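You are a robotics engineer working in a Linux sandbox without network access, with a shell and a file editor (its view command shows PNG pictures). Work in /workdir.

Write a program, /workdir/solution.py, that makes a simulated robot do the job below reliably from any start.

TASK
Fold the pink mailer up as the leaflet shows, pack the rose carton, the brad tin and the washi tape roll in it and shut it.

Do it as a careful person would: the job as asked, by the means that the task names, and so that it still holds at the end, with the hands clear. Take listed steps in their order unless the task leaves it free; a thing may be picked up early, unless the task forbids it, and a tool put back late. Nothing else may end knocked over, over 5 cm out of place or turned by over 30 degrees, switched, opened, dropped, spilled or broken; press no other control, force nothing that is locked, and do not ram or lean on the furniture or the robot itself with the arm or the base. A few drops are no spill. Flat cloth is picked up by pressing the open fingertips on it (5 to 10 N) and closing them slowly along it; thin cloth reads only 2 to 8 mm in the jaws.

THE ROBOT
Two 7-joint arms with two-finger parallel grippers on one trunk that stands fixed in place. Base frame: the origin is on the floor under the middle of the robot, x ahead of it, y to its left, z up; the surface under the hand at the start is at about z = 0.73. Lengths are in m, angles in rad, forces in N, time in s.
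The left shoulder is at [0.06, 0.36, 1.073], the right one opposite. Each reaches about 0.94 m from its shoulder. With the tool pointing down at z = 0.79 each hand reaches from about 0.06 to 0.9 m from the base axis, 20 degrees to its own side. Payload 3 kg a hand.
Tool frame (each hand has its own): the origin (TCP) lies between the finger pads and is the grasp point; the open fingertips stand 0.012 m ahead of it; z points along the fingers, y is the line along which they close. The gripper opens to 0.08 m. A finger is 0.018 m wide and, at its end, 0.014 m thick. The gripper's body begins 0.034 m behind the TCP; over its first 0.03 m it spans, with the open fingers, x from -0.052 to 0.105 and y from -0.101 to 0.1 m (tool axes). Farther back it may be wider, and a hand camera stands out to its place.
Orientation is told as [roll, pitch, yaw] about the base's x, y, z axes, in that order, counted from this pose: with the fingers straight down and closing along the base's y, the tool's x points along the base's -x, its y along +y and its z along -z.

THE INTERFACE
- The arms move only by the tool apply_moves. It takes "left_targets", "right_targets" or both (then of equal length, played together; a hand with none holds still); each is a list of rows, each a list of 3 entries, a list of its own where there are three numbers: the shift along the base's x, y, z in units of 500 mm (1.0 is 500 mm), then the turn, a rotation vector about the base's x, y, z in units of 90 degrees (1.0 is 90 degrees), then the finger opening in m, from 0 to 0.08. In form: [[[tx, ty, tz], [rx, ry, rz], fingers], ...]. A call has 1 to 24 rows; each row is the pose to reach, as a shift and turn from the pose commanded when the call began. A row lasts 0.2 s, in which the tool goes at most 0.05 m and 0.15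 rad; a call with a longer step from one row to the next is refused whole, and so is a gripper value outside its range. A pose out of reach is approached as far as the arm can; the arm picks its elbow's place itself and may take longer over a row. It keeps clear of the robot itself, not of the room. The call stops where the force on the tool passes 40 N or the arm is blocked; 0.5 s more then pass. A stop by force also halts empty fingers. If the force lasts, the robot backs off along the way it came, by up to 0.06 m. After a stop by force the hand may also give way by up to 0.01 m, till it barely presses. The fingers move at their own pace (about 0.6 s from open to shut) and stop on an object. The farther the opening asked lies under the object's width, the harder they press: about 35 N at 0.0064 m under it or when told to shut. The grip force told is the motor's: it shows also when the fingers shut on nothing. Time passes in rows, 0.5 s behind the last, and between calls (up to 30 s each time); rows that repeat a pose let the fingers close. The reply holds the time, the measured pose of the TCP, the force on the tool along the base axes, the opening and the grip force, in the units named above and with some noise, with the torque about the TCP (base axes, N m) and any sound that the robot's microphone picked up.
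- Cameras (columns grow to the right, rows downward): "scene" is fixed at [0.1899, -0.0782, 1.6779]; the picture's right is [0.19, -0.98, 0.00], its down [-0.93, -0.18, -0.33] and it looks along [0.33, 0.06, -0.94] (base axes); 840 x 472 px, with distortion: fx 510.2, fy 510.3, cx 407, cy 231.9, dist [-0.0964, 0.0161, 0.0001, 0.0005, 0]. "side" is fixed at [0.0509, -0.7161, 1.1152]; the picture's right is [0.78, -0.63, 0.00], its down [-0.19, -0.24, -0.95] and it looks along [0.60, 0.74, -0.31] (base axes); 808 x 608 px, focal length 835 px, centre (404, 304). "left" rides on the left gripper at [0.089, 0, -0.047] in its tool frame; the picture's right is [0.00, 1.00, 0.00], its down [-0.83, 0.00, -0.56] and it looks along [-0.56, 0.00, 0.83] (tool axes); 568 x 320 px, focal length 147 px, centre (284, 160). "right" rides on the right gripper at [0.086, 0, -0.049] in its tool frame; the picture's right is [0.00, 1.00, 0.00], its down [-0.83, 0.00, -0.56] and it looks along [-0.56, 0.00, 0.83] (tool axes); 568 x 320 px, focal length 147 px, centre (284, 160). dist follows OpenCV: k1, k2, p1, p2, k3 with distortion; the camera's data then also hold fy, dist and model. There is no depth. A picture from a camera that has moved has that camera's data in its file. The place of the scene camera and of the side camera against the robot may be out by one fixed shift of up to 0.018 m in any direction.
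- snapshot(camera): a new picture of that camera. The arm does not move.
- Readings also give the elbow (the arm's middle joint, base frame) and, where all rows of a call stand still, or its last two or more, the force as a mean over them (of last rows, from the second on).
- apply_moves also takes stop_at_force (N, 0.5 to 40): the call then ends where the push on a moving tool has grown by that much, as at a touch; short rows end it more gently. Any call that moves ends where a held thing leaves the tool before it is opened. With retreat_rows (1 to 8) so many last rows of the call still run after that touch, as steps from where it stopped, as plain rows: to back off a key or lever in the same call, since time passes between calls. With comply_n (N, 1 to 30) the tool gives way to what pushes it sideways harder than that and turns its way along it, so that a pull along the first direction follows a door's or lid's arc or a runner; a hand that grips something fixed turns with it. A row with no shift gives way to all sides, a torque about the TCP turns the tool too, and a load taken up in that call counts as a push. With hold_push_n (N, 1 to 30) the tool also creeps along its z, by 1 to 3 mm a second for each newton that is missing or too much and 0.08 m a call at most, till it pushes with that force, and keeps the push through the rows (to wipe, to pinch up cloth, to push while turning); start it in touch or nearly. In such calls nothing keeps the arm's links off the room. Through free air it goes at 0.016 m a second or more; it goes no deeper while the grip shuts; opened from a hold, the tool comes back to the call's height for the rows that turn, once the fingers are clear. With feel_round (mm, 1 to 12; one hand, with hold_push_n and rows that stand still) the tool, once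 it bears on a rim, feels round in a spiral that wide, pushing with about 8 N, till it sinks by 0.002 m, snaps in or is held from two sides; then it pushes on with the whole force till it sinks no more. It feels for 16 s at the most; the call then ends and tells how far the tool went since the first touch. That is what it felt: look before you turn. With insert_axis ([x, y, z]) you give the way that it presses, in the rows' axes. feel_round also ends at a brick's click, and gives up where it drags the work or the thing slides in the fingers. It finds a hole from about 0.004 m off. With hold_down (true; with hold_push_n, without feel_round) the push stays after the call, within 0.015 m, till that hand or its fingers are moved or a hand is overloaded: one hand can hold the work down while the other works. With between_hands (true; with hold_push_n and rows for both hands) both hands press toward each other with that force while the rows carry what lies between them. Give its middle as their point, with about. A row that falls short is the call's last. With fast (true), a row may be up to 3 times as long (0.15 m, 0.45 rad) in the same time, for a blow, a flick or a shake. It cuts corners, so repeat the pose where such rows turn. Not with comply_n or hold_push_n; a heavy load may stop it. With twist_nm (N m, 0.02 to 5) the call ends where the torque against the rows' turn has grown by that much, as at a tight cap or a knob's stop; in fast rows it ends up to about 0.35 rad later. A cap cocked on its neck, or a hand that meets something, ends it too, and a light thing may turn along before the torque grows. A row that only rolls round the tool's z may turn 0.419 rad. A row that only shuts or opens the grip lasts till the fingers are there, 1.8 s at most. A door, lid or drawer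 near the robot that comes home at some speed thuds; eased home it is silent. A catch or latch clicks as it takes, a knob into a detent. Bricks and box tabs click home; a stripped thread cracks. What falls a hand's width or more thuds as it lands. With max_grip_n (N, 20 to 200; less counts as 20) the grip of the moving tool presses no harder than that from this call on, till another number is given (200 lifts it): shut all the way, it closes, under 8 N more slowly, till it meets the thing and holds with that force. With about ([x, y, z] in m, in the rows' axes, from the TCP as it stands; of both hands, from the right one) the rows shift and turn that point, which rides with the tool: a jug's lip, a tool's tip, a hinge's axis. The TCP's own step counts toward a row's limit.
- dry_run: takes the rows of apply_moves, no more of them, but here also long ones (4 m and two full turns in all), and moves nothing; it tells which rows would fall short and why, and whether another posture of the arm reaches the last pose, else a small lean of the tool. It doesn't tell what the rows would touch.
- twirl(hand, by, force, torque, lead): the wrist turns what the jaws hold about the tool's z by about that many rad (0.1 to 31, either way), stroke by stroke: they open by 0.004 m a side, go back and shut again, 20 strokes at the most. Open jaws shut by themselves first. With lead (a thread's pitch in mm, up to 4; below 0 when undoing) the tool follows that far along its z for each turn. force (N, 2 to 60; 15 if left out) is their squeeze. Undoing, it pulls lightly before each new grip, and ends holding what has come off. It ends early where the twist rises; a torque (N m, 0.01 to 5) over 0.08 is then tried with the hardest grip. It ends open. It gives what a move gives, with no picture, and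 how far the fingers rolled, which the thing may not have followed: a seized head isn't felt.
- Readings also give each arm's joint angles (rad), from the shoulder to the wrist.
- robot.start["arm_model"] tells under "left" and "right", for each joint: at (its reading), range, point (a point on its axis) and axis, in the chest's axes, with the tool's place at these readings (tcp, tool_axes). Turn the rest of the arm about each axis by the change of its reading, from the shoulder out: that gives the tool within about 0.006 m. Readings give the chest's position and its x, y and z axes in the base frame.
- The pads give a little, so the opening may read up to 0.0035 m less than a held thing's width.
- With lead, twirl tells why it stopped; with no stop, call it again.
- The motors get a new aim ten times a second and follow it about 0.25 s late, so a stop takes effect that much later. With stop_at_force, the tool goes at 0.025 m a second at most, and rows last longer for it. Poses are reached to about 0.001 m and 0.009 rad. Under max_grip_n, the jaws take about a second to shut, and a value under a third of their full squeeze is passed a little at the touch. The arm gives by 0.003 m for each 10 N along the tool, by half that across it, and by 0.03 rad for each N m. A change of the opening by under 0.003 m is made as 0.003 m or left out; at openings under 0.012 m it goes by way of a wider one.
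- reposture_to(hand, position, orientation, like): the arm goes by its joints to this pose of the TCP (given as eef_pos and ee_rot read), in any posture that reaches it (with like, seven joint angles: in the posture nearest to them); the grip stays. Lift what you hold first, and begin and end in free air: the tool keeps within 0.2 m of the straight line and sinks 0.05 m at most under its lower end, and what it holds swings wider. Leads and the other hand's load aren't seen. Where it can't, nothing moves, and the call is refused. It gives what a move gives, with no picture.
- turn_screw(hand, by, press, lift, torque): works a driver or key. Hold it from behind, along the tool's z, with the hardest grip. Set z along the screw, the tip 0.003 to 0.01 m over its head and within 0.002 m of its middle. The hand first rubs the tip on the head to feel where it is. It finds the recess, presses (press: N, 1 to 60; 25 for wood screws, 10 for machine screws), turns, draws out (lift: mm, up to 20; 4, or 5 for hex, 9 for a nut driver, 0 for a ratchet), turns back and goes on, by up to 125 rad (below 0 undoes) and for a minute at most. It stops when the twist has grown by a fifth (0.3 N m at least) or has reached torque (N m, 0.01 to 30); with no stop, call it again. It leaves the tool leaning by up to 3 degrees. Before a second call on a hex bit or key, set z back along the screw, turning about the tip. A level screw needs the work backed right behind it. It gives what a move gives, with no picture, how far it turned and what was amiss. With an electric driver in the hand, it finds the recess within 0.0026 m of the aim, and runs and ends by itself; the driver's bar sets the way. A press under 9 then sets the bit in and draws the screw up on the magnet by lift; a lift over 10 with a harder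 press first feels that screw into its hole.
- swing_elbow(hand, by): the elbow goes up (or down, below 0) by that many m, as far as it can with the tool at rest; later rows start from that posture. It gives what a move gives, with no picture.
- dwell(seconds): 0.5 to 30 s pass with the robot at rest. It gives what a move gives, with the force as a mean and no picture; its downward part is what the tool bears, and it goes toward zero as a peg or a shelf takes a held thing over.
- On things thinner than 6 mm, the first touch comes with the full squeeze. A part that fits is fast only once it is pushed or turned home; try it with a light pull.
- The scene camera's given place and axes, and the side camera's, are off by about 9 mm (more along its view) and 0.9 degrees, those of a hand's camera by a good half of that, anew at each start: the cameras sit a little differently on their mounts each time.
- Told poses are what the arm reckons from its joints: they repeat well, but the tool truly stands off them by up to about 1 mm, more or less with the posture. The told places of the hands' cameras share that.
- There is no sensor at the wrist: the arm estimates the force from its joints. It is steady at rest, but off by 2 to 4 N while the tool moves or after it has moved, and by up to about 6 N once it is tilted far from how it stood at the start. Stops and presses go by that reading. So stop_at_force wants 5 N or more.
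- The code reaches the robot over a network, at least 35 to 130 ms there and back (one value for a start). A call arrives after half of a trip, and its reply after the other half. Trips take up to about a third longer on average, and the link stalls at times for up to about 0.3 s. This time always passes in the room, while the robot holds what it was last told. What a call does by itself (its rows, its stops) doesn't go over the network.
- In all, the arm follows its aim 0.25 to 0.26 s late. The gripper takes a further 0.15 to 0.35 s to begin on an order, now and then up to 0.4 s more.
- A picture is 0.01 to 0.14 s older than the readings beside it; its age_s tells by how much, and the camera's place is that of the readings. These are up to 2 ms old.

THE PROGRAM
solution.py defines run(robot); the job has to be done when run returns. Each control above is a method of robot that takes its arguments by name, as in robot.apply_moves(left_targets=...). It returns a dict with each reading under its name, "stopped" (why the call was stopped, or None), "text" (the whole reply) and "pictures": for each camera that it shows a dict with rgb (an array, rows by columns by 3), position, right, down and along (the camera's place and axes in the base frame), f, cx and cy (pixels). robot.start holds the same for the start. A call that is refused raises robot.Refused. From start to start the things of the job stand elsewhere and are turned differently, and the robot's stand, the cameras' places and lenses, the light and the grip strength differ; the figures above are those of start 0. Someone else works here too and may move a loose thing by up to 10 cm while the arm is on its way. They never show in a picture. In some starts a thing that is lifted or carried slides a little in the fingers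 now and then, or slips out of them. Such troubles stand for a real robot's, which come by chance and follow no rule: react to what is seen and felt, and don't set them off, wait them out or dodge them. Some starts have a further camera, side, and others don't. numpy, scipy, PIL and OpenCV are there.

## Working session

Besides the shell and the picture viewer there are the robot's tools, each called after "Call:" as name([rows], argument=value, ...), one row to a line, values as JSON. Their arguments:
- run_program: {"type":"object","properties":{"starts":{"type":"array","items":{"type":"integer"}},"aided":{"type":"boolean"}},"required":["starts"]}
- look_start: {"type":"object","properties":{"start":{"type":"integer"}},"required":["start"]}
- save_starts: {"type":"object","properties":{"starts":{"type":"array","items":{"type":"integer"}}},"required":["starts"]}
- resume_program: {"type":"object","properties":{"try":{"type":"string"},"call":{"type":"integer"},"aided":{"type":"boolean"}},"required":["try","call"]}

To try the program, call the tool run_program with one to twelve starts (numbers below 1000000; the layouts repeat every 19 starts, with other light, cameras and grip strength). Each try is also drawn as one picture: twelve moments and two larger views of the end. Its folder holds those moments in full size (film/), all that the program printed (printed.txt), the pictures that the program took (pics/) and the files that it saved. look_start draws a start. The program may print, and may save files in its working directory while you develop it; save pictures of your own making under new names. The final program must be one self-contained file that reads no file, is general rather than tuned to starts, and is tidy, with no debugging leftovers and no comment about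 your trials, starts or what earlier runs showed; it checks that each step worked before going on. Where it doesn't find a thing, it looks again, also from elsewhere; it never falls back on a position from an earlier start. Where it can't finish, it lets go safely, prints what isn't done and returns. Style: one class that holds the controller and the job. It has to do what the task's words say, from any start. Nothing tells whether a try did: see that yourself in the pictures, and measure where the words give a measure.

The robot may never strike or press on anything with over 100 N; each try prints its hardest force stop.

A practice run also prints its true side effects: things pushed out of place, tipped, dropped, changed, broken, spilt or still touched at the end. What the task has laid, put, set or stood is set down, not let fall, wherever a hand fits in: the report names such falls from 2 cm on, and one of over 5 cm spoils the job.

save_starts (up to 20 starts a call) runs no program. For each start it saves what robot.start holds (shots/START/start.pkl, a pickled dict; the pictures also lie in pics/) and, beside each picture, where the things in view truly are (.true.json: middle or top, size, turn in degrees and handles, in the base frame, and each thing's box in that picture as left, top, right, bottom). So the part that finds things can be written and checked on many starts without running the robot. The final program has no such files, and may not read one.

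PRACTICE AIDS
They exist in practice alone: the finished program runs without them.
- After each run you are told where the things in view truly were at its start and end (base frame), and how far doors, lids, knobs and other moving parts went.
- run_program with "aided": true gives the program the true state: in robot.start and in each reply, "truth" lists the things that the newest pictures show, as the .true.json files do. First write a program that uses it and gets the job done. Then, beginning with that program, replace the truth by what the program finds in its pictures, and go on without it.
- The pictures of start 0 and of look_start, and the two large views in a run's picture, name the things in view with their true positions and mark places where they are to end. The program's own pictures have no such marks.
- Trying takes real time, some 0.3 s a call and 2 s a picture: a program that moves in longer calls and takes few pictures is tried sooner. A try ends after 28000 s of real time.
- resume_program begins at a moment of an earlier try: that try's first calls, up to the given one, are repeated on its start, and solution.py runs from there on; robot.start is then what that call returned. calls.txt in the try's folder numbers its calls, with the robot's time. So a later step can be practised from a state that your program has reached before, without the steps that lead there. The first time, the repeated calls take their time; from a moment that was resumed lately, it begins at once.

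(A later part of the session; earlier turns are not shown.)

View /workdir/v/a.png

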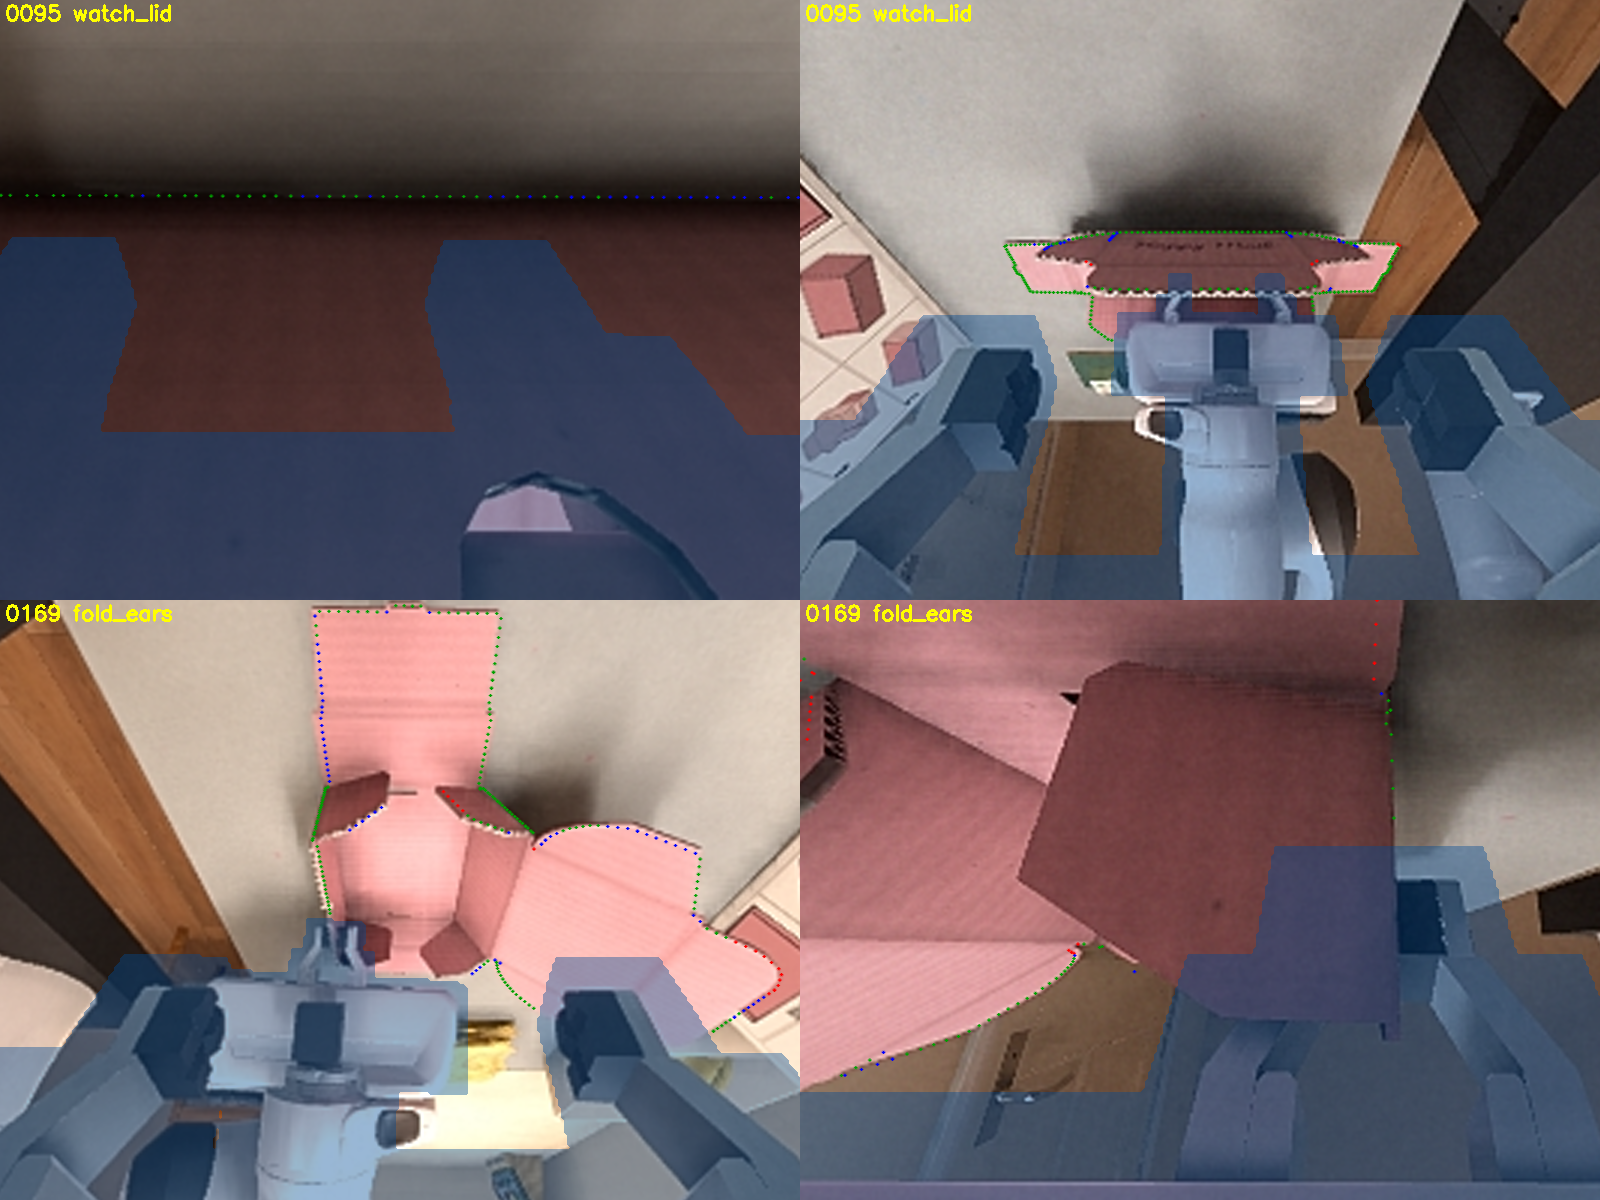

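```bash
cd /workdir && wc -l src/* && cat src/1_geometry.py src/2_control.py
```

```text
  149 src/1_geometry.py
  162 src/2_control.py
  334 src/3_vision.py
   49 src/4_things.py
  344 src/5_fold.py
  167 src/6_shut.py
   70 src/7_run.py
 1275 total
"""Fold the pink mailer as its leaflet shows, pack three things in it and shut it.

Lengths are in mm and angles in degrees. The world frame is the robot's base frame with z = 0 on the table.
The box frame has its origin under the middle of the mailer's floor, X to its right and Y toward its lid.
A pose is a tuple of the TCP's place, the tool's axes and the opening of the jaws.
"""
import re

import cv2
import numpy as np
from scipy.spatial.transform import Rotation

TABLE_HEIGHT = 0.73
HANDS = ('left', 'right')
SIDES = {-1: 'left', 1: 'right'}
DOWN = np.diag([-1., 1., -1.])
FLIP_X, FLIP_Y = np.diag([-1., 1., 1.]), np.diag([1., -1., 1.])
interp = np.interp


def vec(*values):
    return np.array(values, float)


def sin(degrees):
    return np.sin(np.radians(degrees))


def cos(degrees):
    return np.cos(np.radians(degrees))


def about(axis, degrees):
    cross = np.array([[0, -axis[2], axis[1]], [axis[2], 0, -axis[0]], [-axis[1], axis[0], 0]])
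    return np.eye(3) + sin(degrees) * cross + (1 - cos(degrees)) * cross @ cross


def rx(degrees):
    return about((1, 0, 0), degrees)


def ry(degrees):
    return about((0, 1, 0), degrees)


def rz(degrees):
    return about((0, 0, 1), degrees)


def turn_between(start, end):
    """The rotation vector, in rad, from one orientation to another."""
    return Rotation.from_matrix(end @ start.T).as_rotvec()


def wrap(degrees, period=360):
    return (degrees + period / 2) % period - period / 2


def sweep(start, end, step):
    """Evenly spaced values after start, up to end."""
    return list(np.linspace(start, end, int(abs(end - start) / step) + 2)[1:])


def touching(point, axes, spot, opening):
    """The pose that puts a spot of the hand, given in the tool frame, on a point."""
    return vec(*point) - axes @ vec(*spot), axes, opening


def shifted(pose, x=0., y=0., z=0.):
    return pose[0] + vec(x, y, z), pose[1], pose[2]


def drawn_back(pose, distance):
    return pose[0] - distance * pose[1][:, 2], pose[1], pose[2]


def settling(pose, depth):
    """Poses that come down to a surface ever more slowly, and end so far under it."""
    return [shifted(pose, z=height) for height in [40, 22, 12, 7, 4] + sweep(4, -depth, .8)]


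def jaws(pose, *openings):
    """The same pose with each of these openings."""
    return [(pose[0], pose[1], opening) for opening in openings]


def cut_pattern():
    """Each panel of the flat blank: its parent, a point on its crease, the way it extends, and its outline."""
    def flip(outline, x, y=1):
        return [(a * x, b * y) for a, b in outline]

    ear = [(80, 53.5), (125, 54), (125, 87.5), (102, 102.5), (80, 102.5)]
    wing = [(72, 108), (85, 112), (97, 120), (107, 132), (114, 150), (114, 182), (72, 198)]
    tuck = [(69, 204), (69, 232), (63, 245), (50, 250)]
    inner = [(143, 47.5), (194, 45.5), (194, 8), (197, 8)]
    panels = {
        'floor': (None, None, None, [(-83.2, -51.5), (83.2, -51.5), (83.2, 51.5), (-83.2, 51.5)]),
        'front': ('floor', (0, -51.5), (0, -1), [(-80, -51.5), (-80, -104), (80, -104), (80, -51.5)]),
        'back': ('floor', (0, 51.5), (0, 1), [(-80, 51.5), (-80, 104.4), (80, 104.4), (80, 51.5)]),
        'lid': ('back', (0, 104.4), (0, 1), [(-72, 104.4), (-72, 204), (72, 204), (72, 104.4)]),
        'tuck': ('lid', (0, 204), (0, 1), tuck + flip(tuck, -1)[::-1]),
    }
    for side, name in SIDES.items():
        for part, parent, crease, outline in (
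                ('front ear', 'front', 80, flip(ear, 1, -1)),
                ('back ear', 'back', 80, ear),
                ('wing', 'lid', 72, wing),
                ('outer', 'floor', 83.2, [(83.2, -50), (136.2, -50), (136.2, 50), (83.2, 50)]),
                ('top', f'{name} outer', 136.2, [(136.2, -49), (143, -48), (143, 48), (136.2, 49)]),
                ('inner', f'{name} top', 143, inner + flip(inner, 1, -1)[::-1])):
            panels[f'{name} {part}'] = (parent, (side * crease, 0), (side, 0), flip(outline, side))
    return panels


PANELS = cut_pattern()
CARD = 3.
SIDE_CHAIN = (53, 6.8, 51)
LID_CHAIN = (53, 99.6, 46)
THINGS = {'rose carton': (54, 40, 21), 'brad tin': (44, 44, 20), 'washi tape roll': (44, 44, 20)}


def panel_frames(folds):
    """For each panel, the rotation and shift that take it from the flat blank to these fold angles."""
    frames = {'floor': (np.eye(3), np.zeros(3))}
    for name, (parent, crease, way, _) in PANELS.items():
        if parent:
            turn, pivot = about((way[1], -way[0], 0), folds.get(name, 0)), vec(*crease, CARD / 2)
            axes, shift = frames[parent]
            frames[name] = (axes @ turn, shift + axes @ (pivot - turn @ pivot))
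    return frames


def on_panel(name, folds, point):
    axes, shift = panel_frames(folds)[name]
    return axes @ vec(*point) + shift


def chain_end(lengths, angles, tilt=90, below=0., squeeze=0.):
    """Where a fingertip bears on the end of a chain of panels, as (outward, up) from the chain's first crease.

    The finger leans by tilt; its tip lies so far below the card's end and presses into it by squeeze."""
    point, heading = vec(0, CARD / 2), 0
    for length, angle in zip(lengths, angles):
        heading += angle
        point = point + length * vec(cos(heading), sin(heading))
    along, finger = vec(cos(heading), sin(heading)), max(heading, 90 - tilt)
    return point + CARD / 2 * vec(along[1], -along[0]) - below * vec(cos(finger), sin(finger)) - squeeze * along


class MailerPacker:
    """Drives both arms, keeps track of the mailer in the cameras, and does the job step by step."""

    def __init__(self, robot):
        self.robot = robot
        self.reading = robot.start
        self.arms = robot.start['arm_model']
        self.chest = vec(*robot.start['chest position'])
        self.aim = {hand: self.measured(hand) for hand in HANDS}
        self.mounts = {camera: np.zeros(6) for camera in HANDS + ('scene',)}
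        self.box = None
        self.folds = {name: 0. for name in PANELS if name != 'floor'}
        self.holder = None
        self.grip_box = None
        self.grip_angle = None
        self.pressing = None
        self.obstacles = None
        self.board = None
        self.contents = {}
        self.pattern, self.rim = self.sample_pattern()

    # ------------------------------------------------------------------ arm control

    def measured(self, hand):
        place = (vec(*self.reading[f'{hand}_eef_pos']) - vec(0, 0, TABLE_HEIGHT)) * 1000
        axes = Rotation.from_euler('xyz', self.reading[f'{hand}_ee_rot']).as_matrix() @ DOWN
        return place, axes, self.reading[f'{hand}_opening'] * 1000

    def force(self, hand):
        return vec(*self.reading[f'{hand}_ft_force'])

    def relax(self, *hands):
        """Note that these hands are now told to stay where they are."""
        for hand in hands:
            self.aim[hand] = self.measured(hand)[:2] + self.aim[hand][2:]

    def world(self, pose, side=1, box=None):
        """A pose in the box frame, mirrored for the box's left side, in the world frame."""
        x, y, yaw = self.box if box is None else box
        place, axes, opening = pose
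        if side < 0:
            place, axes = FLIP_X @ place, FLIP_X @ axes @ FLIP_Y
        return vec(x, y, 0) + rz(yaw) @ place, rz(yaw) @ axes, opening

    def plan_rows(self, paths, step, turn_step):
        """Cut the hands' paths into rows that are short enough."""
        rows, last = [], {hand: self.aim[hand] for hand in paths}
        for poses in zip(*paths.values()):
            goal = dict(zip(paths, poses))
            turns = {hand: turn_between(last[hand][1], goal[hand][1]) for hand in paths}
            count = max(int(max(np.linalg.norm(goal[hand][0] - last[hand][0]) / step,
                                np.degrees(np.linalg.norm(turns[hand])) / turn_step)) + 1 for hand in paths)
            for share in np.arange(1, count + 1) / count:
                rows.append({hand: (last[hand][0] + share * (goal[hand][0] - last[hand][0]),
                                    Rotation.from_rotvec(share * turns[hand]).as_matrix() @ last[hand][1],
                                    goal[hand][2]) for hand in paths})
            last = goal
        return rows

    def move(self, paths, step=45, turn_step=8, **options):
        """Take one or both hands through lists of world poses. Raises where an arm is stopped or falls short."""
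        rows, resumed = self.plan_rows(paths, step, turn_step), 0
        while rows:
            batch = rows[:-(-len(rows) // -(-len(rows) // 24))]
            targets = {f'{hand}_targets': [
                [((row[hand][0] - self.aim[hand][0]) / 500).tolist(),
                 (turn_between(self.aim[hand][1], row[hand][1]) / (np.pi / 2)).tolist(),
                 float(np.clip(row[hand][2], 0, 80)) / 1000] for row in batch] for hand in batch[0]}
            self.reading = self.robot.apply_moves(**targets, **options)
            self.aim.update(batch[-1])
            stopped = self.reading['stopped']
            if not stopped:
                rows = rows[len(batch):]
                if any(np.linalg.norm(self.measured(hand)[0] - self.aim[hand][0]) > 16 for hand in batch[0]):
                    raise RuntimeError('an arm fell short of its aim')
                continue
            wanted = dict(self.aim)
            self.relax(*HANDS)
            resumed += 1
            if 'left the tool' not in stopped or resumed > 8:
                raise RuntimeError(stopped)
            # Card that slides out from between the pads ends a call, and takes the push off both hands.
            row = re.search(r'row (\d+)', stopped)
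            rest = rows[int(row.group(1)) - 1 if row else len(batch) - 1:]
            hands = [hand for hand in HANDS if hand != self.pressing]
            rows = self.plan_rows({hand: [r.get(hand, wanted[hand]) for r in rest] for hand in hands}, step, turn_step)

    def go(self, hand, poses, side=1, **options):
        """Take one hand through poses in the box frame."""
        self.move({hand: [self.world(pose, side) for pose in poses]}, **options)

    def lift(self, hand, height, **options):
        self.move({hand: [shifted(self.aim[hand], z=height)]}, **options)

    def press_down(self, hand, newtons, reach, step=1.):
        """Lower a hand in small steps till it bears so much more force. Tells whether it does."""
        wanted = self.force(hand)[2] + newtons
        for _ in range(int(reach / step)):
            if self.force(hand)[2] < wanted:
                self.lift(hand, -step)
        return self.force(hand)[2] >= wanted

    def arm_at(self, hand, joints):
        """The TCP, the tool's axes, and a point and the axis of each joint, at these joint angles."""
        model = self.arms[hand]
        turn, shift, points, axes = np.eye(3), self.chest.copy(), [], []
        for point, axis, angle in zip(np.array(model['point']), np.array(model['axis']), joints - model['at']):
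            axis = axis / np.linalg.norm(axis)
            points.append(turn @ point + shift)
            axes.append(turn @ axis)
            joint = about(axis, np.degrees(angle))
            shift, turn = shift + turn @ (point - joint @ point), turn @ joint
        tool = Rotation.from_matrix(np.transpose(model['tool_axes'])).as_matrix()
        return turn @ model['tcp'] + shift, turn @ tool, np.array(points), np.array(axes)

    def elbow_swing(self, hand, joints):
        """How far the elbow is swung outward from above the line from shoulder to wrist."""
        points = self.arm_at(hand, joints)[2]
        line = (points[5] - points[0]) / np.linalg.norm(points[5] - points[0])
        up = vec(0, 0, 1) - line * line[2]
        out = np.cross(up, line) * (1 if hand == 'left' else -1)
        return np.degrees(np.arctan2((points[3] - points[0]) @ out, (points[3] - points[0]) @ up))

    def joints_for(self, hand, place, axes, swing):
        """Joint angles for a TCP pose in the base frame, with the elbow swung out, found from a plain posture."""
        joints = vec(.1, .4, 0, 2.2, 0, .6, 0)
        first_place, first_axes = self.arm_at(hand, joints)[:2]
        first_swing, turn = self.elbow_swing(hand, joints), turn_between(first_axes, axes)
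        for share in np.arange(1, 9) / 8:
            goal_place = first_place + share * (place - first_place)
            goal_axes = Rotation.from_rotvec(share * turn).as_matrix() @ first_axes
            goal_swing = first_swing + min(1, 2 * share) * (swing - first_swing)
            for _ in range(25):
                tcp, tool, points, hinges = self.arm_at(hand, joints)
                now = self.elbow_swing(hand, joints)
                error = np.r_[goal_place - tcp, .3 * turn_between(tool, goal_axes), .003 * (goal_swing - now)]
                if np.linalg.norm(error) < (3e-4 if share == 1 else 5e-3):
                    break
                slope = [30 * (self.elbow_swing(hand, joints + 1e-4 * unit) - now) for unit in np.eye(7)[:4]]
                jacobian = np.vstack([np.cross(hinges, tcp - points).T, .3 * hinges.T, slope + [0, 0, 0]])
                change = jacobian.T @ np.linalg.solve(jacobian @ jacobian.T + 1e-4 * np.eye(7), error)
                joints = joints + change * min(1, .3 / np.abs(change).max())
        middle = np.mean(self.arms[hand]['range'][6])
        joints[6] = middle + wrap(joints[6] - middle, 2 * np.pi)
        return joints

    def swing_to(self, hand, pose, swing=45):
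        """Go through free air to a world pose, with the elbow out so that the forearms keep apart."""
        place = pose[0] / 1000 + vec(0, 0, TABLE_HEIGHT)
        try:
            self.reading = self.robot.reposture_to(
                hand=hand, position=place.tolist(),
                orientation=Rotation.from_matrix(pose[1] @ DOWN).as_euler('xyz').tolist(),
                like=self.joints_for(hand, place, pose[1], swing).tolist())
        except self.robot.Refused as refusal:
            raise RuntimeError(str(refusal)) from None
        self.relax(hand)
        if self.reading['stopped']:
            self.relax(*HANDS)
            raise RuntimeError(self.reading['stopped'])
        self.move({hand: [pose]})
```

```bash
cd /workdir && cat src/3_vision.py
```

```text
    # ------------------------------------------------------------------ pictures

    def picture(self, camera):
        """A new picture, with its camera's place, colour maps, and a mask of what the hands leave in view."""
        shot = self.robot.snapshot(camera=camera)['pictures'][camera]
        rgb = cv2.GaussianBlur(shot['rgb'].astype(np.float32), (0, 0), .7)
        red, green, blue = np.log(rgb + 8).transpose(2, 0, 1)
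        view = {
            'camera': camera, 'rgb': rgb, 'warm': red - green, 'cool': blue - green,
            'place': (vec(*shot['position']) - vec(0, 0, TABLE_HEIGHT)) * 1000,
            'axes': np.array([shot['right'], shot['down'], shot['along']], float),
            'focal': vec(shot['f'], shot.get('fy', shot['f'])), 'middle': vec(shot['cx'], shot['cy']) - .5,
            'lens': shot.get('dist'), 'hands': {hand: self.measured(hand) for hand in HANDS},
        }
        pinkness = np.minimum(view['warm'], .75 * view['warm'] + 2.5 * view['cool'])
        view['pink'] = np.clip((pinkness + .02) / .16, 0, 1) * (view['cool'] < .1 + .5 * view['warm'])
        view['rosy'] = rgb @ np.float32([1, -2.5, 1.5])
        view['open'] = self.hand_mask(view)
        return view

    def camera_pose(self, view, mounts=None):
        correction = (mounts or self.mounts)[view['camera']]
        axes = Rotation.from_rotvec(correction[3:], degrees=True).as_matrix() @ view['axes']
        return view['place'] + correction[:3] @ view['axes'], axes

    def project(self, view, points, mounts=None):
        """The pixels of world points, and their depths."""
        place, axes = self.camera_pose(view, mounts)
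        local = (points - place) @ axes.T
        flat = local[..., :2] / np.maximum(local[..., 2:], 1)
        if view['lens'] is not None:
            k1, k2, _, _, k3 = view['lens']
            square = np.minimum((flat ** 2).sum(-1, keepdims=True), 1.5)
            flat = flat * (1 + k1 * square + k2 * square ** 2 + k3 * square ** 3)
        return view['middle'] + view['focal'] * flat, local[..., 2]

    @staticmethod
    def sample(image, pixels):
        pixels = np.clip(pixels, -1e4, 1e4).astype(np.float32)
        return cv2.remap(image, pixels[..., 0], pixels[..., 1], cv2.INTER_LINEAR)

    def hand_mask(self, view):
        mask = np.ones(view['pink'].shape, np.float32)
        for hand, (place, axes, opening) in view['hands'].items():
            blocks = [((-34, -105, -100), (34, 105, -31))]
            for sign in (-1, 1):
                blocks += [((-12, sign * (opening / 2 - 3), -12), (12, sign * (opening / 2 + 20), 15)),
                           ((-14, sign * (opening / 2 - 3), -34), (14, sign * (opening / 2 + 30), -8))]
            if hand != view['camera']:
                blocks += [((-58, -55, -330), (55, 55, -56)), ((30, -22, -92), (115, 22, -36))]
            for low, high in blocks:
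                points = np.stack(np.meshgrid(*np.linspace(low, high, 5).T), -1).reshape(-1, 3)
                pixels, depth = self.project(view, points @ axes.T + place)
                if (depth > 15).sum() > 2:
                    cv2.fillConvexPoly(mask, cv2.convexHull(pixels[depth > 15].astype(np.int32)), 0)
        return mask

    def from_above(self, view, key, middle, size, cell, height=0.):
        """One of a picture's maps on a level plane (rows along y, columns along x), and where it is seen."""
        xs, ys = (middle[i] + cell * np.arange(-int(size[i] / 2 / cell), int(size[i] / 2 / cell) + 1) for i in (0, 1))
        grid = np.dstack([*np.meshgrid(xs, ys), np.full((len(ys), len(xs)), height)])
        pixels, depth = self.project(view, grid)
        return self.sample(view[key], pixels), (self.sample(view['open'], pixels) > .99) & (depth > 20), grid

    def vantage(self, hand, middle, apart=125, height=200, turn=0):
        """A pose from which a hand's camera looks in at a place from that hand's side."""
        sign = 1 if hand == 'left' else -1
        heading = rz(sign * (90 + turn))
        place = vec(middle[0], middle[1] + sign * apart, height) + heading @ vec(50, 0, 0)
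        return place, heading @ ry(13) @ rz(180) @ DOWN, 80

    # ------------------------------------------------------------------ the mailer's model in pictures

    @staticmethod
    def sample_pattern():
        """A map of the flat blank by panel number, and points along the panels' rims with their outward normals."""
        pattern, rim = np.zeros((600, 600), np.uint8), []
        for number, (_, _, _, outline) in enumerate(PANELS.values()):
            corners = np.array(outline, float)
            cv2.fillPoly(pattern, [np.round(corners + 300).astype(np.int32)], number + 1)
            way = np.sign(cv2.contourArea(corners.astype(np.float32), True))
            for start, end in zip(corners, np.roll(corners, -1, 0)):
                length = np.linalg.norm(end - start)
                normal, count = way * vec(end[1] - start[1], start[0] - end[0]) / length, int(length / 5) + 1
                rim += [(number, *(start + (end - start) * (i + .5) / count), *normal) for i in range(count)]
        rim = np.array(rim)
        numbers = rim[:, 0].astype(int)
        beyond = np.round(rim[:, 1:3] + 1.4 * rim[:, 3:5] + 300).astype(int)
        names = list(PANELS)
        joined = [other > 0 and (PANELS[names[own]][0] == names[other - 1] or PANELS[names[other - 1]][0] == names[own])
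                  for own, other in zip(numbers, pattern[beyond[:, 1], beyond[:, 0]])]
        return pattern, {'panel': numbers, 'point': np.c_[rim[:, 1:3], np.full(len(rim), CARD / 2)],
                         'normal': np.c_[rim[:, 3:5], np.zeros(len(rim))], 'crease': np.array(joined)}

    @staticmethod
    def placed_panels(box, folds):
        frames, heading = panel_frames(folds).values(), rz(box[2])
        return (np.array([heading @ axes for axes, _ in frames]),
                np.array([heading @ shift for _, shift in frames]) + vec(box[0], box[1], 0))

    def silhouette(self, view, panels, shrink=1):
        numbers = self.rim['panel']
        points = np.einsum('nij,nj->ni', panels[0][numbers], self.rim['point']) + panels[1][numbers]
        pixels, depth = self.project(view, points)
        pixels = (np.clip((pixels + .5) / shrink - .5, -2000, 2000) * 8).astype(np.int32)
        mask = np.zeros([size // shrink for size in view['pink'].shape], np.uint8)
        for number in range(len(PANELS)):
            outline = pixels[(numbers == number) & (depth > 10)]
            if len(outline) > 2:
                cv2.fillPoly(mask, [outline], 1, shift=3)
        return mask

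    def search_shape(self, views, loose, stray):
        """Bring the model's silhouette over the pink of the pictures, by trying shifts and fold angles."""
        votes = [cv2.resize((2 * view['pink'] - 1) * view['open'], None, fx=.5, fy=.5, interpolation=cv2.INTER_AREA)
                 for view in views]
        expected = dict(self.folds)

        def score(box, folds):
            panels = self.placed_panels(box, folds)
            cover = sum(vote[self.silhouette(view, panels, 2) > 0].sum() for view, vote in zip(views, votes))
            return cover - sum(.6 * abs(folds[name] - expected[name]) for name in loose)

        best = score(self.box, self.folds)
        for size in [size for size in (32, 16, 8, 4, 2) if size <= stray] or [0]:
            for _ in range(8 if size else 0):
                trials = [self.box + sign * size * step for step in np.diag([1, 1, .4]) for sign in (-1, 1)]
                scores = [score(box, self.folds) for box in trials]
                if max(scores) <= best:
                    break
                best, self.box = max(scores), trials[int(np.argmax(scores))]
            for name in loose if size <= 8 else ():
                angles = self.folds[name] + vec(-7, -3, 3, 7)
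                if size in (8, 0) or size == stray:
                    angles = np.r_[angles, np.arange(-60 if name == 'lid' else 0, 116, 8)]
                for angle in angles:
                    trial = score(self.box, {**self.folds, name: angle})
                    if trial > best:
                        best, self.folds[name] = trial, angle

    def visible_rim(self, view, panels):
        """The rim points at which a picture should change from pink to something else."""
        numbers, eye = self.rim['panel'], self.camera_pose(view)[0]
        eyes = np.einsum('nji,nj->ni', panels[0], eye - panels[1])
        sight = eyes[numbers] - self.rim['point']
        sight /= np.linalg.norm(sight, axis=1, keepdims=True)
        facing = np.sign(sight[:, 2:]) * vec(0, 0, 1)
        toward = (sight * self.rim['normal']).sum(1, keepdims=True)
        round_fold = self.rim['normal'] * np.abs(sight[:, 2:]) - facing * toward
        round_fold /= np.linalg.norm(round_fold, axis=1, keepdims=True) + 1e-9
        local = self.rim['point'] + CARD / 2 * np.where(self.rim['crease'][:, None], round_fold, facing)

        def placed(points):
            return np.einsum('nij,nj->ni', panels[0][numbers], points) + panels[1][numbers]

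        points = placed(local)
        pixels, depth = self.project(view, points)
        tangent = self.project(view, placed(local + np.cross(vec(0, 0, 1), self.rim['normal'])))[0] - pixels
        outward = self.project(view, placed(local + self.rim['normal']))[0] - pixels
        normal = tangent[:, ::-1] * (1, -1) / (np.linalg.norm(tangent, axis=1, keepdims=True) + 1e-9)
        normal *= np.sign((normal * outward).sum(1, keepdims=True))
        seen = (depth > 25) & (np.abs(sight[:, 2]) > .12)
        for offset in (-4, 4):
            seen &= self.sample(view['open'], (pixels + offset * normal)[None])[0] > .99
        for number, (axes, shift, own_eye) in enumerate(zip(*panels, eyes)):
            ray = (points - shift) @ axes - own_eye
            share = (CARD / 2 - own_eye[2]) / np.where(np.abs(ray[:, 2]) < 1e-6, 1e-6, ray[:, 2])
            cells = np.clip(own_eye[:2] + share[:, None] * ray[:, :2] + 300.5, 0, 599).astype(int)
            seen &= ~((numbers != number) & (share > 0) & ((1 - share) * depth > 2.5)
                      & (self.pattern[cells[:, 1], cells[:, 0]] == number + 1))
        mask = self.silhouette(view, panels)
        outline = self.sample(mask, (pixels + 3 * normal)[None])[0] == 0
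        cut_face = ~self.rim['crease'] & (toward[:, 0] * CARD * view['focal'][0] > 1.2 * depth)
        keep = np.flatnonzero(seen & (outline | cut_face))
        return {'index': keep, 'local': local[keep], 'pixel': pixels[keep], 'normal': normal[keep],
                'weight': np.where(outline[keep], 1, .4)}

    def match_rim(self, view, panels, reach):
        """The visible rim points, each with the nearby place where the pink of the picture ends."""
        rim = self.visible_rim(view, panels)
        if not len(rim['index']):
            return None
        steps = np.arange(-reach - 2, reach + 2.1, .5)
        lines = rim['pixel'][:, None] + steps[:, None] * rim['normal'][:, None]
        along = rim['normal'][:, None, ::-1] * (1, -1)
        pink, rosy = (np.mean([self.sample(view[key], lines + i * along) for i in (-1, 0, 1)], 0)
                      for key in ('pink', 'rosy'))
        drop = pink[:, :-8] - np.minimum(pink[:, 8:], pink[:, 6:-2])
        slope = rosy[:, 2:-6] - rosy[:, 6:-2]
        merit = np.clip(drop - .3, 0, .5) * np.clip(slope, 0, None) * np.exp(-.5 * (steps[4:-4] / reach) ** 2)
        best, each = np.clip(merit.argmax(1), 1, merit.shape[1] - 2), np.arange(len(merit))
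        before, peak, after = (slope[each, best + i] for i in (-1, 0, 1))
        fine = np.clip((after - before) / np.maximum(2 * (2 * peak - before - after), 1e-3), -1.5, 1.5)
        rim['found'] = rim['pixel'] + (steps[4:-4][best] + .5 * fine)[:, None] * rim['normal']
        rim['matched'] = merit[each, best] > .5
        return rim

    def fit_model(self, views, slack, cameras=(), reaches=(8, 5, 3, 2, 2)):
        """Fit the mailer's place, the folds named in slack and these cameras' mounts to the edges in pictures.

        Tells what share of the model's outline was found."""
        names = list(slack)

        def unpack(values):
            mounts = dict(zip(cameras, values[3 + len(names):].reshape(-1, 6)))
            return values[:3], {**self.folds, **dict(zip(names, values[3:]))}, {**self.mounts, **mounts}

        def misses(values):
            box, folds, mounts = unpack(values)
            axes, shifts = self.placed_panels(box, folds)
            parts = []
            for view, rim in matches:
                numbers = self.rim['panel'][rim['index']]
                points = np.einsum('nij,nj->ni', axes[numbers], rim['local']) + shifts[numbers]
                parts.append(((self.project(view, points, mounts)[0] - rim['found']) * rim['normal']).sum(1))
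            return np.concatenate(parts)

        values = np.concatenate([self.box, [self.folds[name] for name in names], *(self.mounts[c] for c in cameras)])
        prior = np.r_[values[:3 + len(names)], np.zeros(6 * len(cameras))]
        spread = np.r_[5, 5, 3, list(slack.values()), [6, 6, 6, .7, .7, .7] * len(cameras)]
        for reach in reaches:
            panels = self.placed_panels(self.box, self.folds)
            matches = [(view, rim) for view in views for rim in [self.match_rim(view, panels, reach)] if rim]
            if not matches:
                return 0.
            weight, matched = (np.concatenate([rim[key] for _, rim in matches]) for key in ('weight', 'matched'))
            miss = misses(values)
            jacobian = np.array([(misses(values + .05 * unit) - miss) / .05 for unit in np.eye(len(values))]).T
            change = np.zeros(len(values))
            for cut in reach * vec(1.5, 1, .8, .7):
                trust = .5 * weight * matched * np.clip(1 - ((miss + jacobian @ change) / cut) ** 2, 0, 1) ** 2
                change = -np.linalg.solve((jacobian.T * trust) @ jacobian + np.diag(spread ** -2.),
                                          (jacobian.T * trust) @ miss + (values - prior) / spread ** 2)
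            values = values + change
            self.box, self.folds, self.mounts = unpack(values)
        return np.average(matched & (np.abs(miss + jacobian @ change) < 1.2), weights=weight)

    def look(self, *loose, stray=8):
        """Measure the mailer with both hands' cameras. The folds named may be far from what is expected."""
        views = [self.picture(hand) for hand in HANDS]
        before = self.box.copy(), dict(self.folds)
        for reach in (stray, 32):
            self.box, self.folds = before[0].copy(), dict(before[1])
            self.search_shape(views, loose, reach)
            if self.fit_model(views, self.slack(loose)) > .5:
                return
        self.box, self.folds = before
        raise RuntimeError('the mailer is not seen as expected')

    def slack(self, loose):
        """How far each fold may be off: little while it is still flat or is locked in the box."""
        locked = [name for side, hand in SIDES.items() if self.latched(side) for name in self.folds
                  if name in ('front', 'back') or name.startswith(hand) and 'wing' not in name]
        return {name: 10 if name in loose else 1 if name in locked or abs(angle) < 3 else 4
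                for name, angle in self.folds.items()}

    def latched(self, side):
        outer, top, inner = (self.folds[f'{SIDES[side]} {part}'] for part in ('outer', 'top', 'inner'))
        return abs(outer - 90) < 8 and top + inner > 160

    # ------------------------------------------------------------------ finding the blank and the free table

    def footprint(self, yaw, cell):
        half = int(290 / cell)
        mask = np.zeros((2 * half + 1, 2 * half + 1), np.float32)
        for _, _, _, outline in PANELS.values():
            corners = np.array(outline) @ rz(yaw)[:2, :2].T / cell + half
            cv2.fillPoly(mask, [np.round(corners).astype(np.int32)], 1)
        return mask

    def match_blank(self, views):
        """The place of the flat blank in these pictures, or None."""
        layers = [self.from_above(view, 'pink', (550, -50), (900, 1400), 8, CARD) for view in views]
        pink, grid = np.max([layer * seen for layer, seen, _ in layers], 0), layers[0][2]
        best, box = .55, None
        for yaw in range(-270, 90, 5):
            shape = self.footprint(yaw, 8)
            kernel = (2 * shape - cv2.dilate(shape, np.ones((7, 7)))) / shape.sum()
            _, score, _, (column, row) = cv2.minMaxLoc(cv2.filter2D(pink, -1, kernel, borderType=cv2.BORDER_CONSTANT))
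            if score > best:
                best, box = score, vec(*grid[row, column, :2], yaw)
        return box

    def find_blank(self):
        """Find the flat blank, and learn from pictures of it how the hands' cameras truly sit."""
        for middle in ((470, -130), (430, -250), (500, 0), (470, -130)):
            for hand in HANDS:
                self.swing_to(hand, self.vantage(hand, middle, 170, 300), 40)
            views = [self.picture(camera) for camera in HANDS + ('scene',)]
            self.box = self.match_blank(views)
            if self.box is None:
                continue
            middle = self.world((vec(0, 45, 0), DOWN, 0))[0]
            middle[0] = np.clip(middle[0], 450, 540)
            for turn in (65, 0, -65):
                self.move({hand: [self.vantage(hand, middle, 130, 220, turn)] for hand in HANDS})
                views += [self.picture(hand) for hand in HANDS]
            self.mounts = {camera: np.zeros(6) for camera in self.mounts}
            self.search_shape(views[3:], (), 16)
            if self.fit_model(views, {}, tuple(self.mounts), (12, 8, 8, 5, 3, 2, 2)) > .75:
                self.map_table(views)
                return
        raise RuntimeError('the flat mailer was not found')

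    def map_table(self, views):
        """Mark what is not bare table, by the vote of several pictures, and find the board with the things on it."""
        against, total, green = 0, 0, 0
        for view in views:
            warm, seen, grid = self.from_above(view, 'warm', (550, -100), (800, 1500), 5)
            cool, light = (self.from_above(view, key, (550, -100), (800, 1500), 5)[0] for key in ('cool', 'rgb'))
            local = np.clip((grid - vec(*self.box[:2], 0)) @ rz(self.box[2]) + 300, 0, 599).astype(int)
            blank, around = (cv2.dilate(self.pattern, np.ones((size, size)))[local[..., 1], local[..., 0]] > 0
                             for size in (25, 70))
            table, light = around & ~blank & seen, light.sum(2)
            if table.sum() < 100:
                continue
            warm, cool = warm - np.median(warm[table]), cool - np.median(cool[table])
            other = (np.hypot(warm, cool) > .16) | (light < .35 * np.median(light[table]))
            against, total, green = against + (other & seen & ~blank), total + seen, green + (seen & (warm < -.2))
        self.obstacles = cv2.medianBlur((against > .55 * total).astype(np.uint8), 3), grid
        count, _, stats, middles = cv2.connectedComponentsWithStats((green > .5 * total).astype(np.uint8))
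        if count > 1:
            self.board = grid[0, 0, :2] + 5 * middles[1 + stats[1:, cv2.CC_STAT_AREA].argmax()]

    def free_spot(self, wish, near, far, left, right):
        """The place nearest to the wish that has so much bare table before, behind, left and right of it."""
        blocked, grid = self.obstacles
        kernel = np.ones(((left + right) // 5 + 1, (near + far) // 5 + 1), np.float32)
        crowding = cv2.filter2D(blocked.astype(np.float32), -1, kernel, anchor=(near // 5, right // 5))
        offset = grid[..., :2] - wish
        cost = 4 * crowding + np.hypot(2 * offset[..., 0], offset[..., 1])
        cost[np.abs(grid[..., 1] - self.box[1]) > 300] = np.inf
        return grid[np.unravel_index(cost.argmin(), cost.shape)][:2]
```

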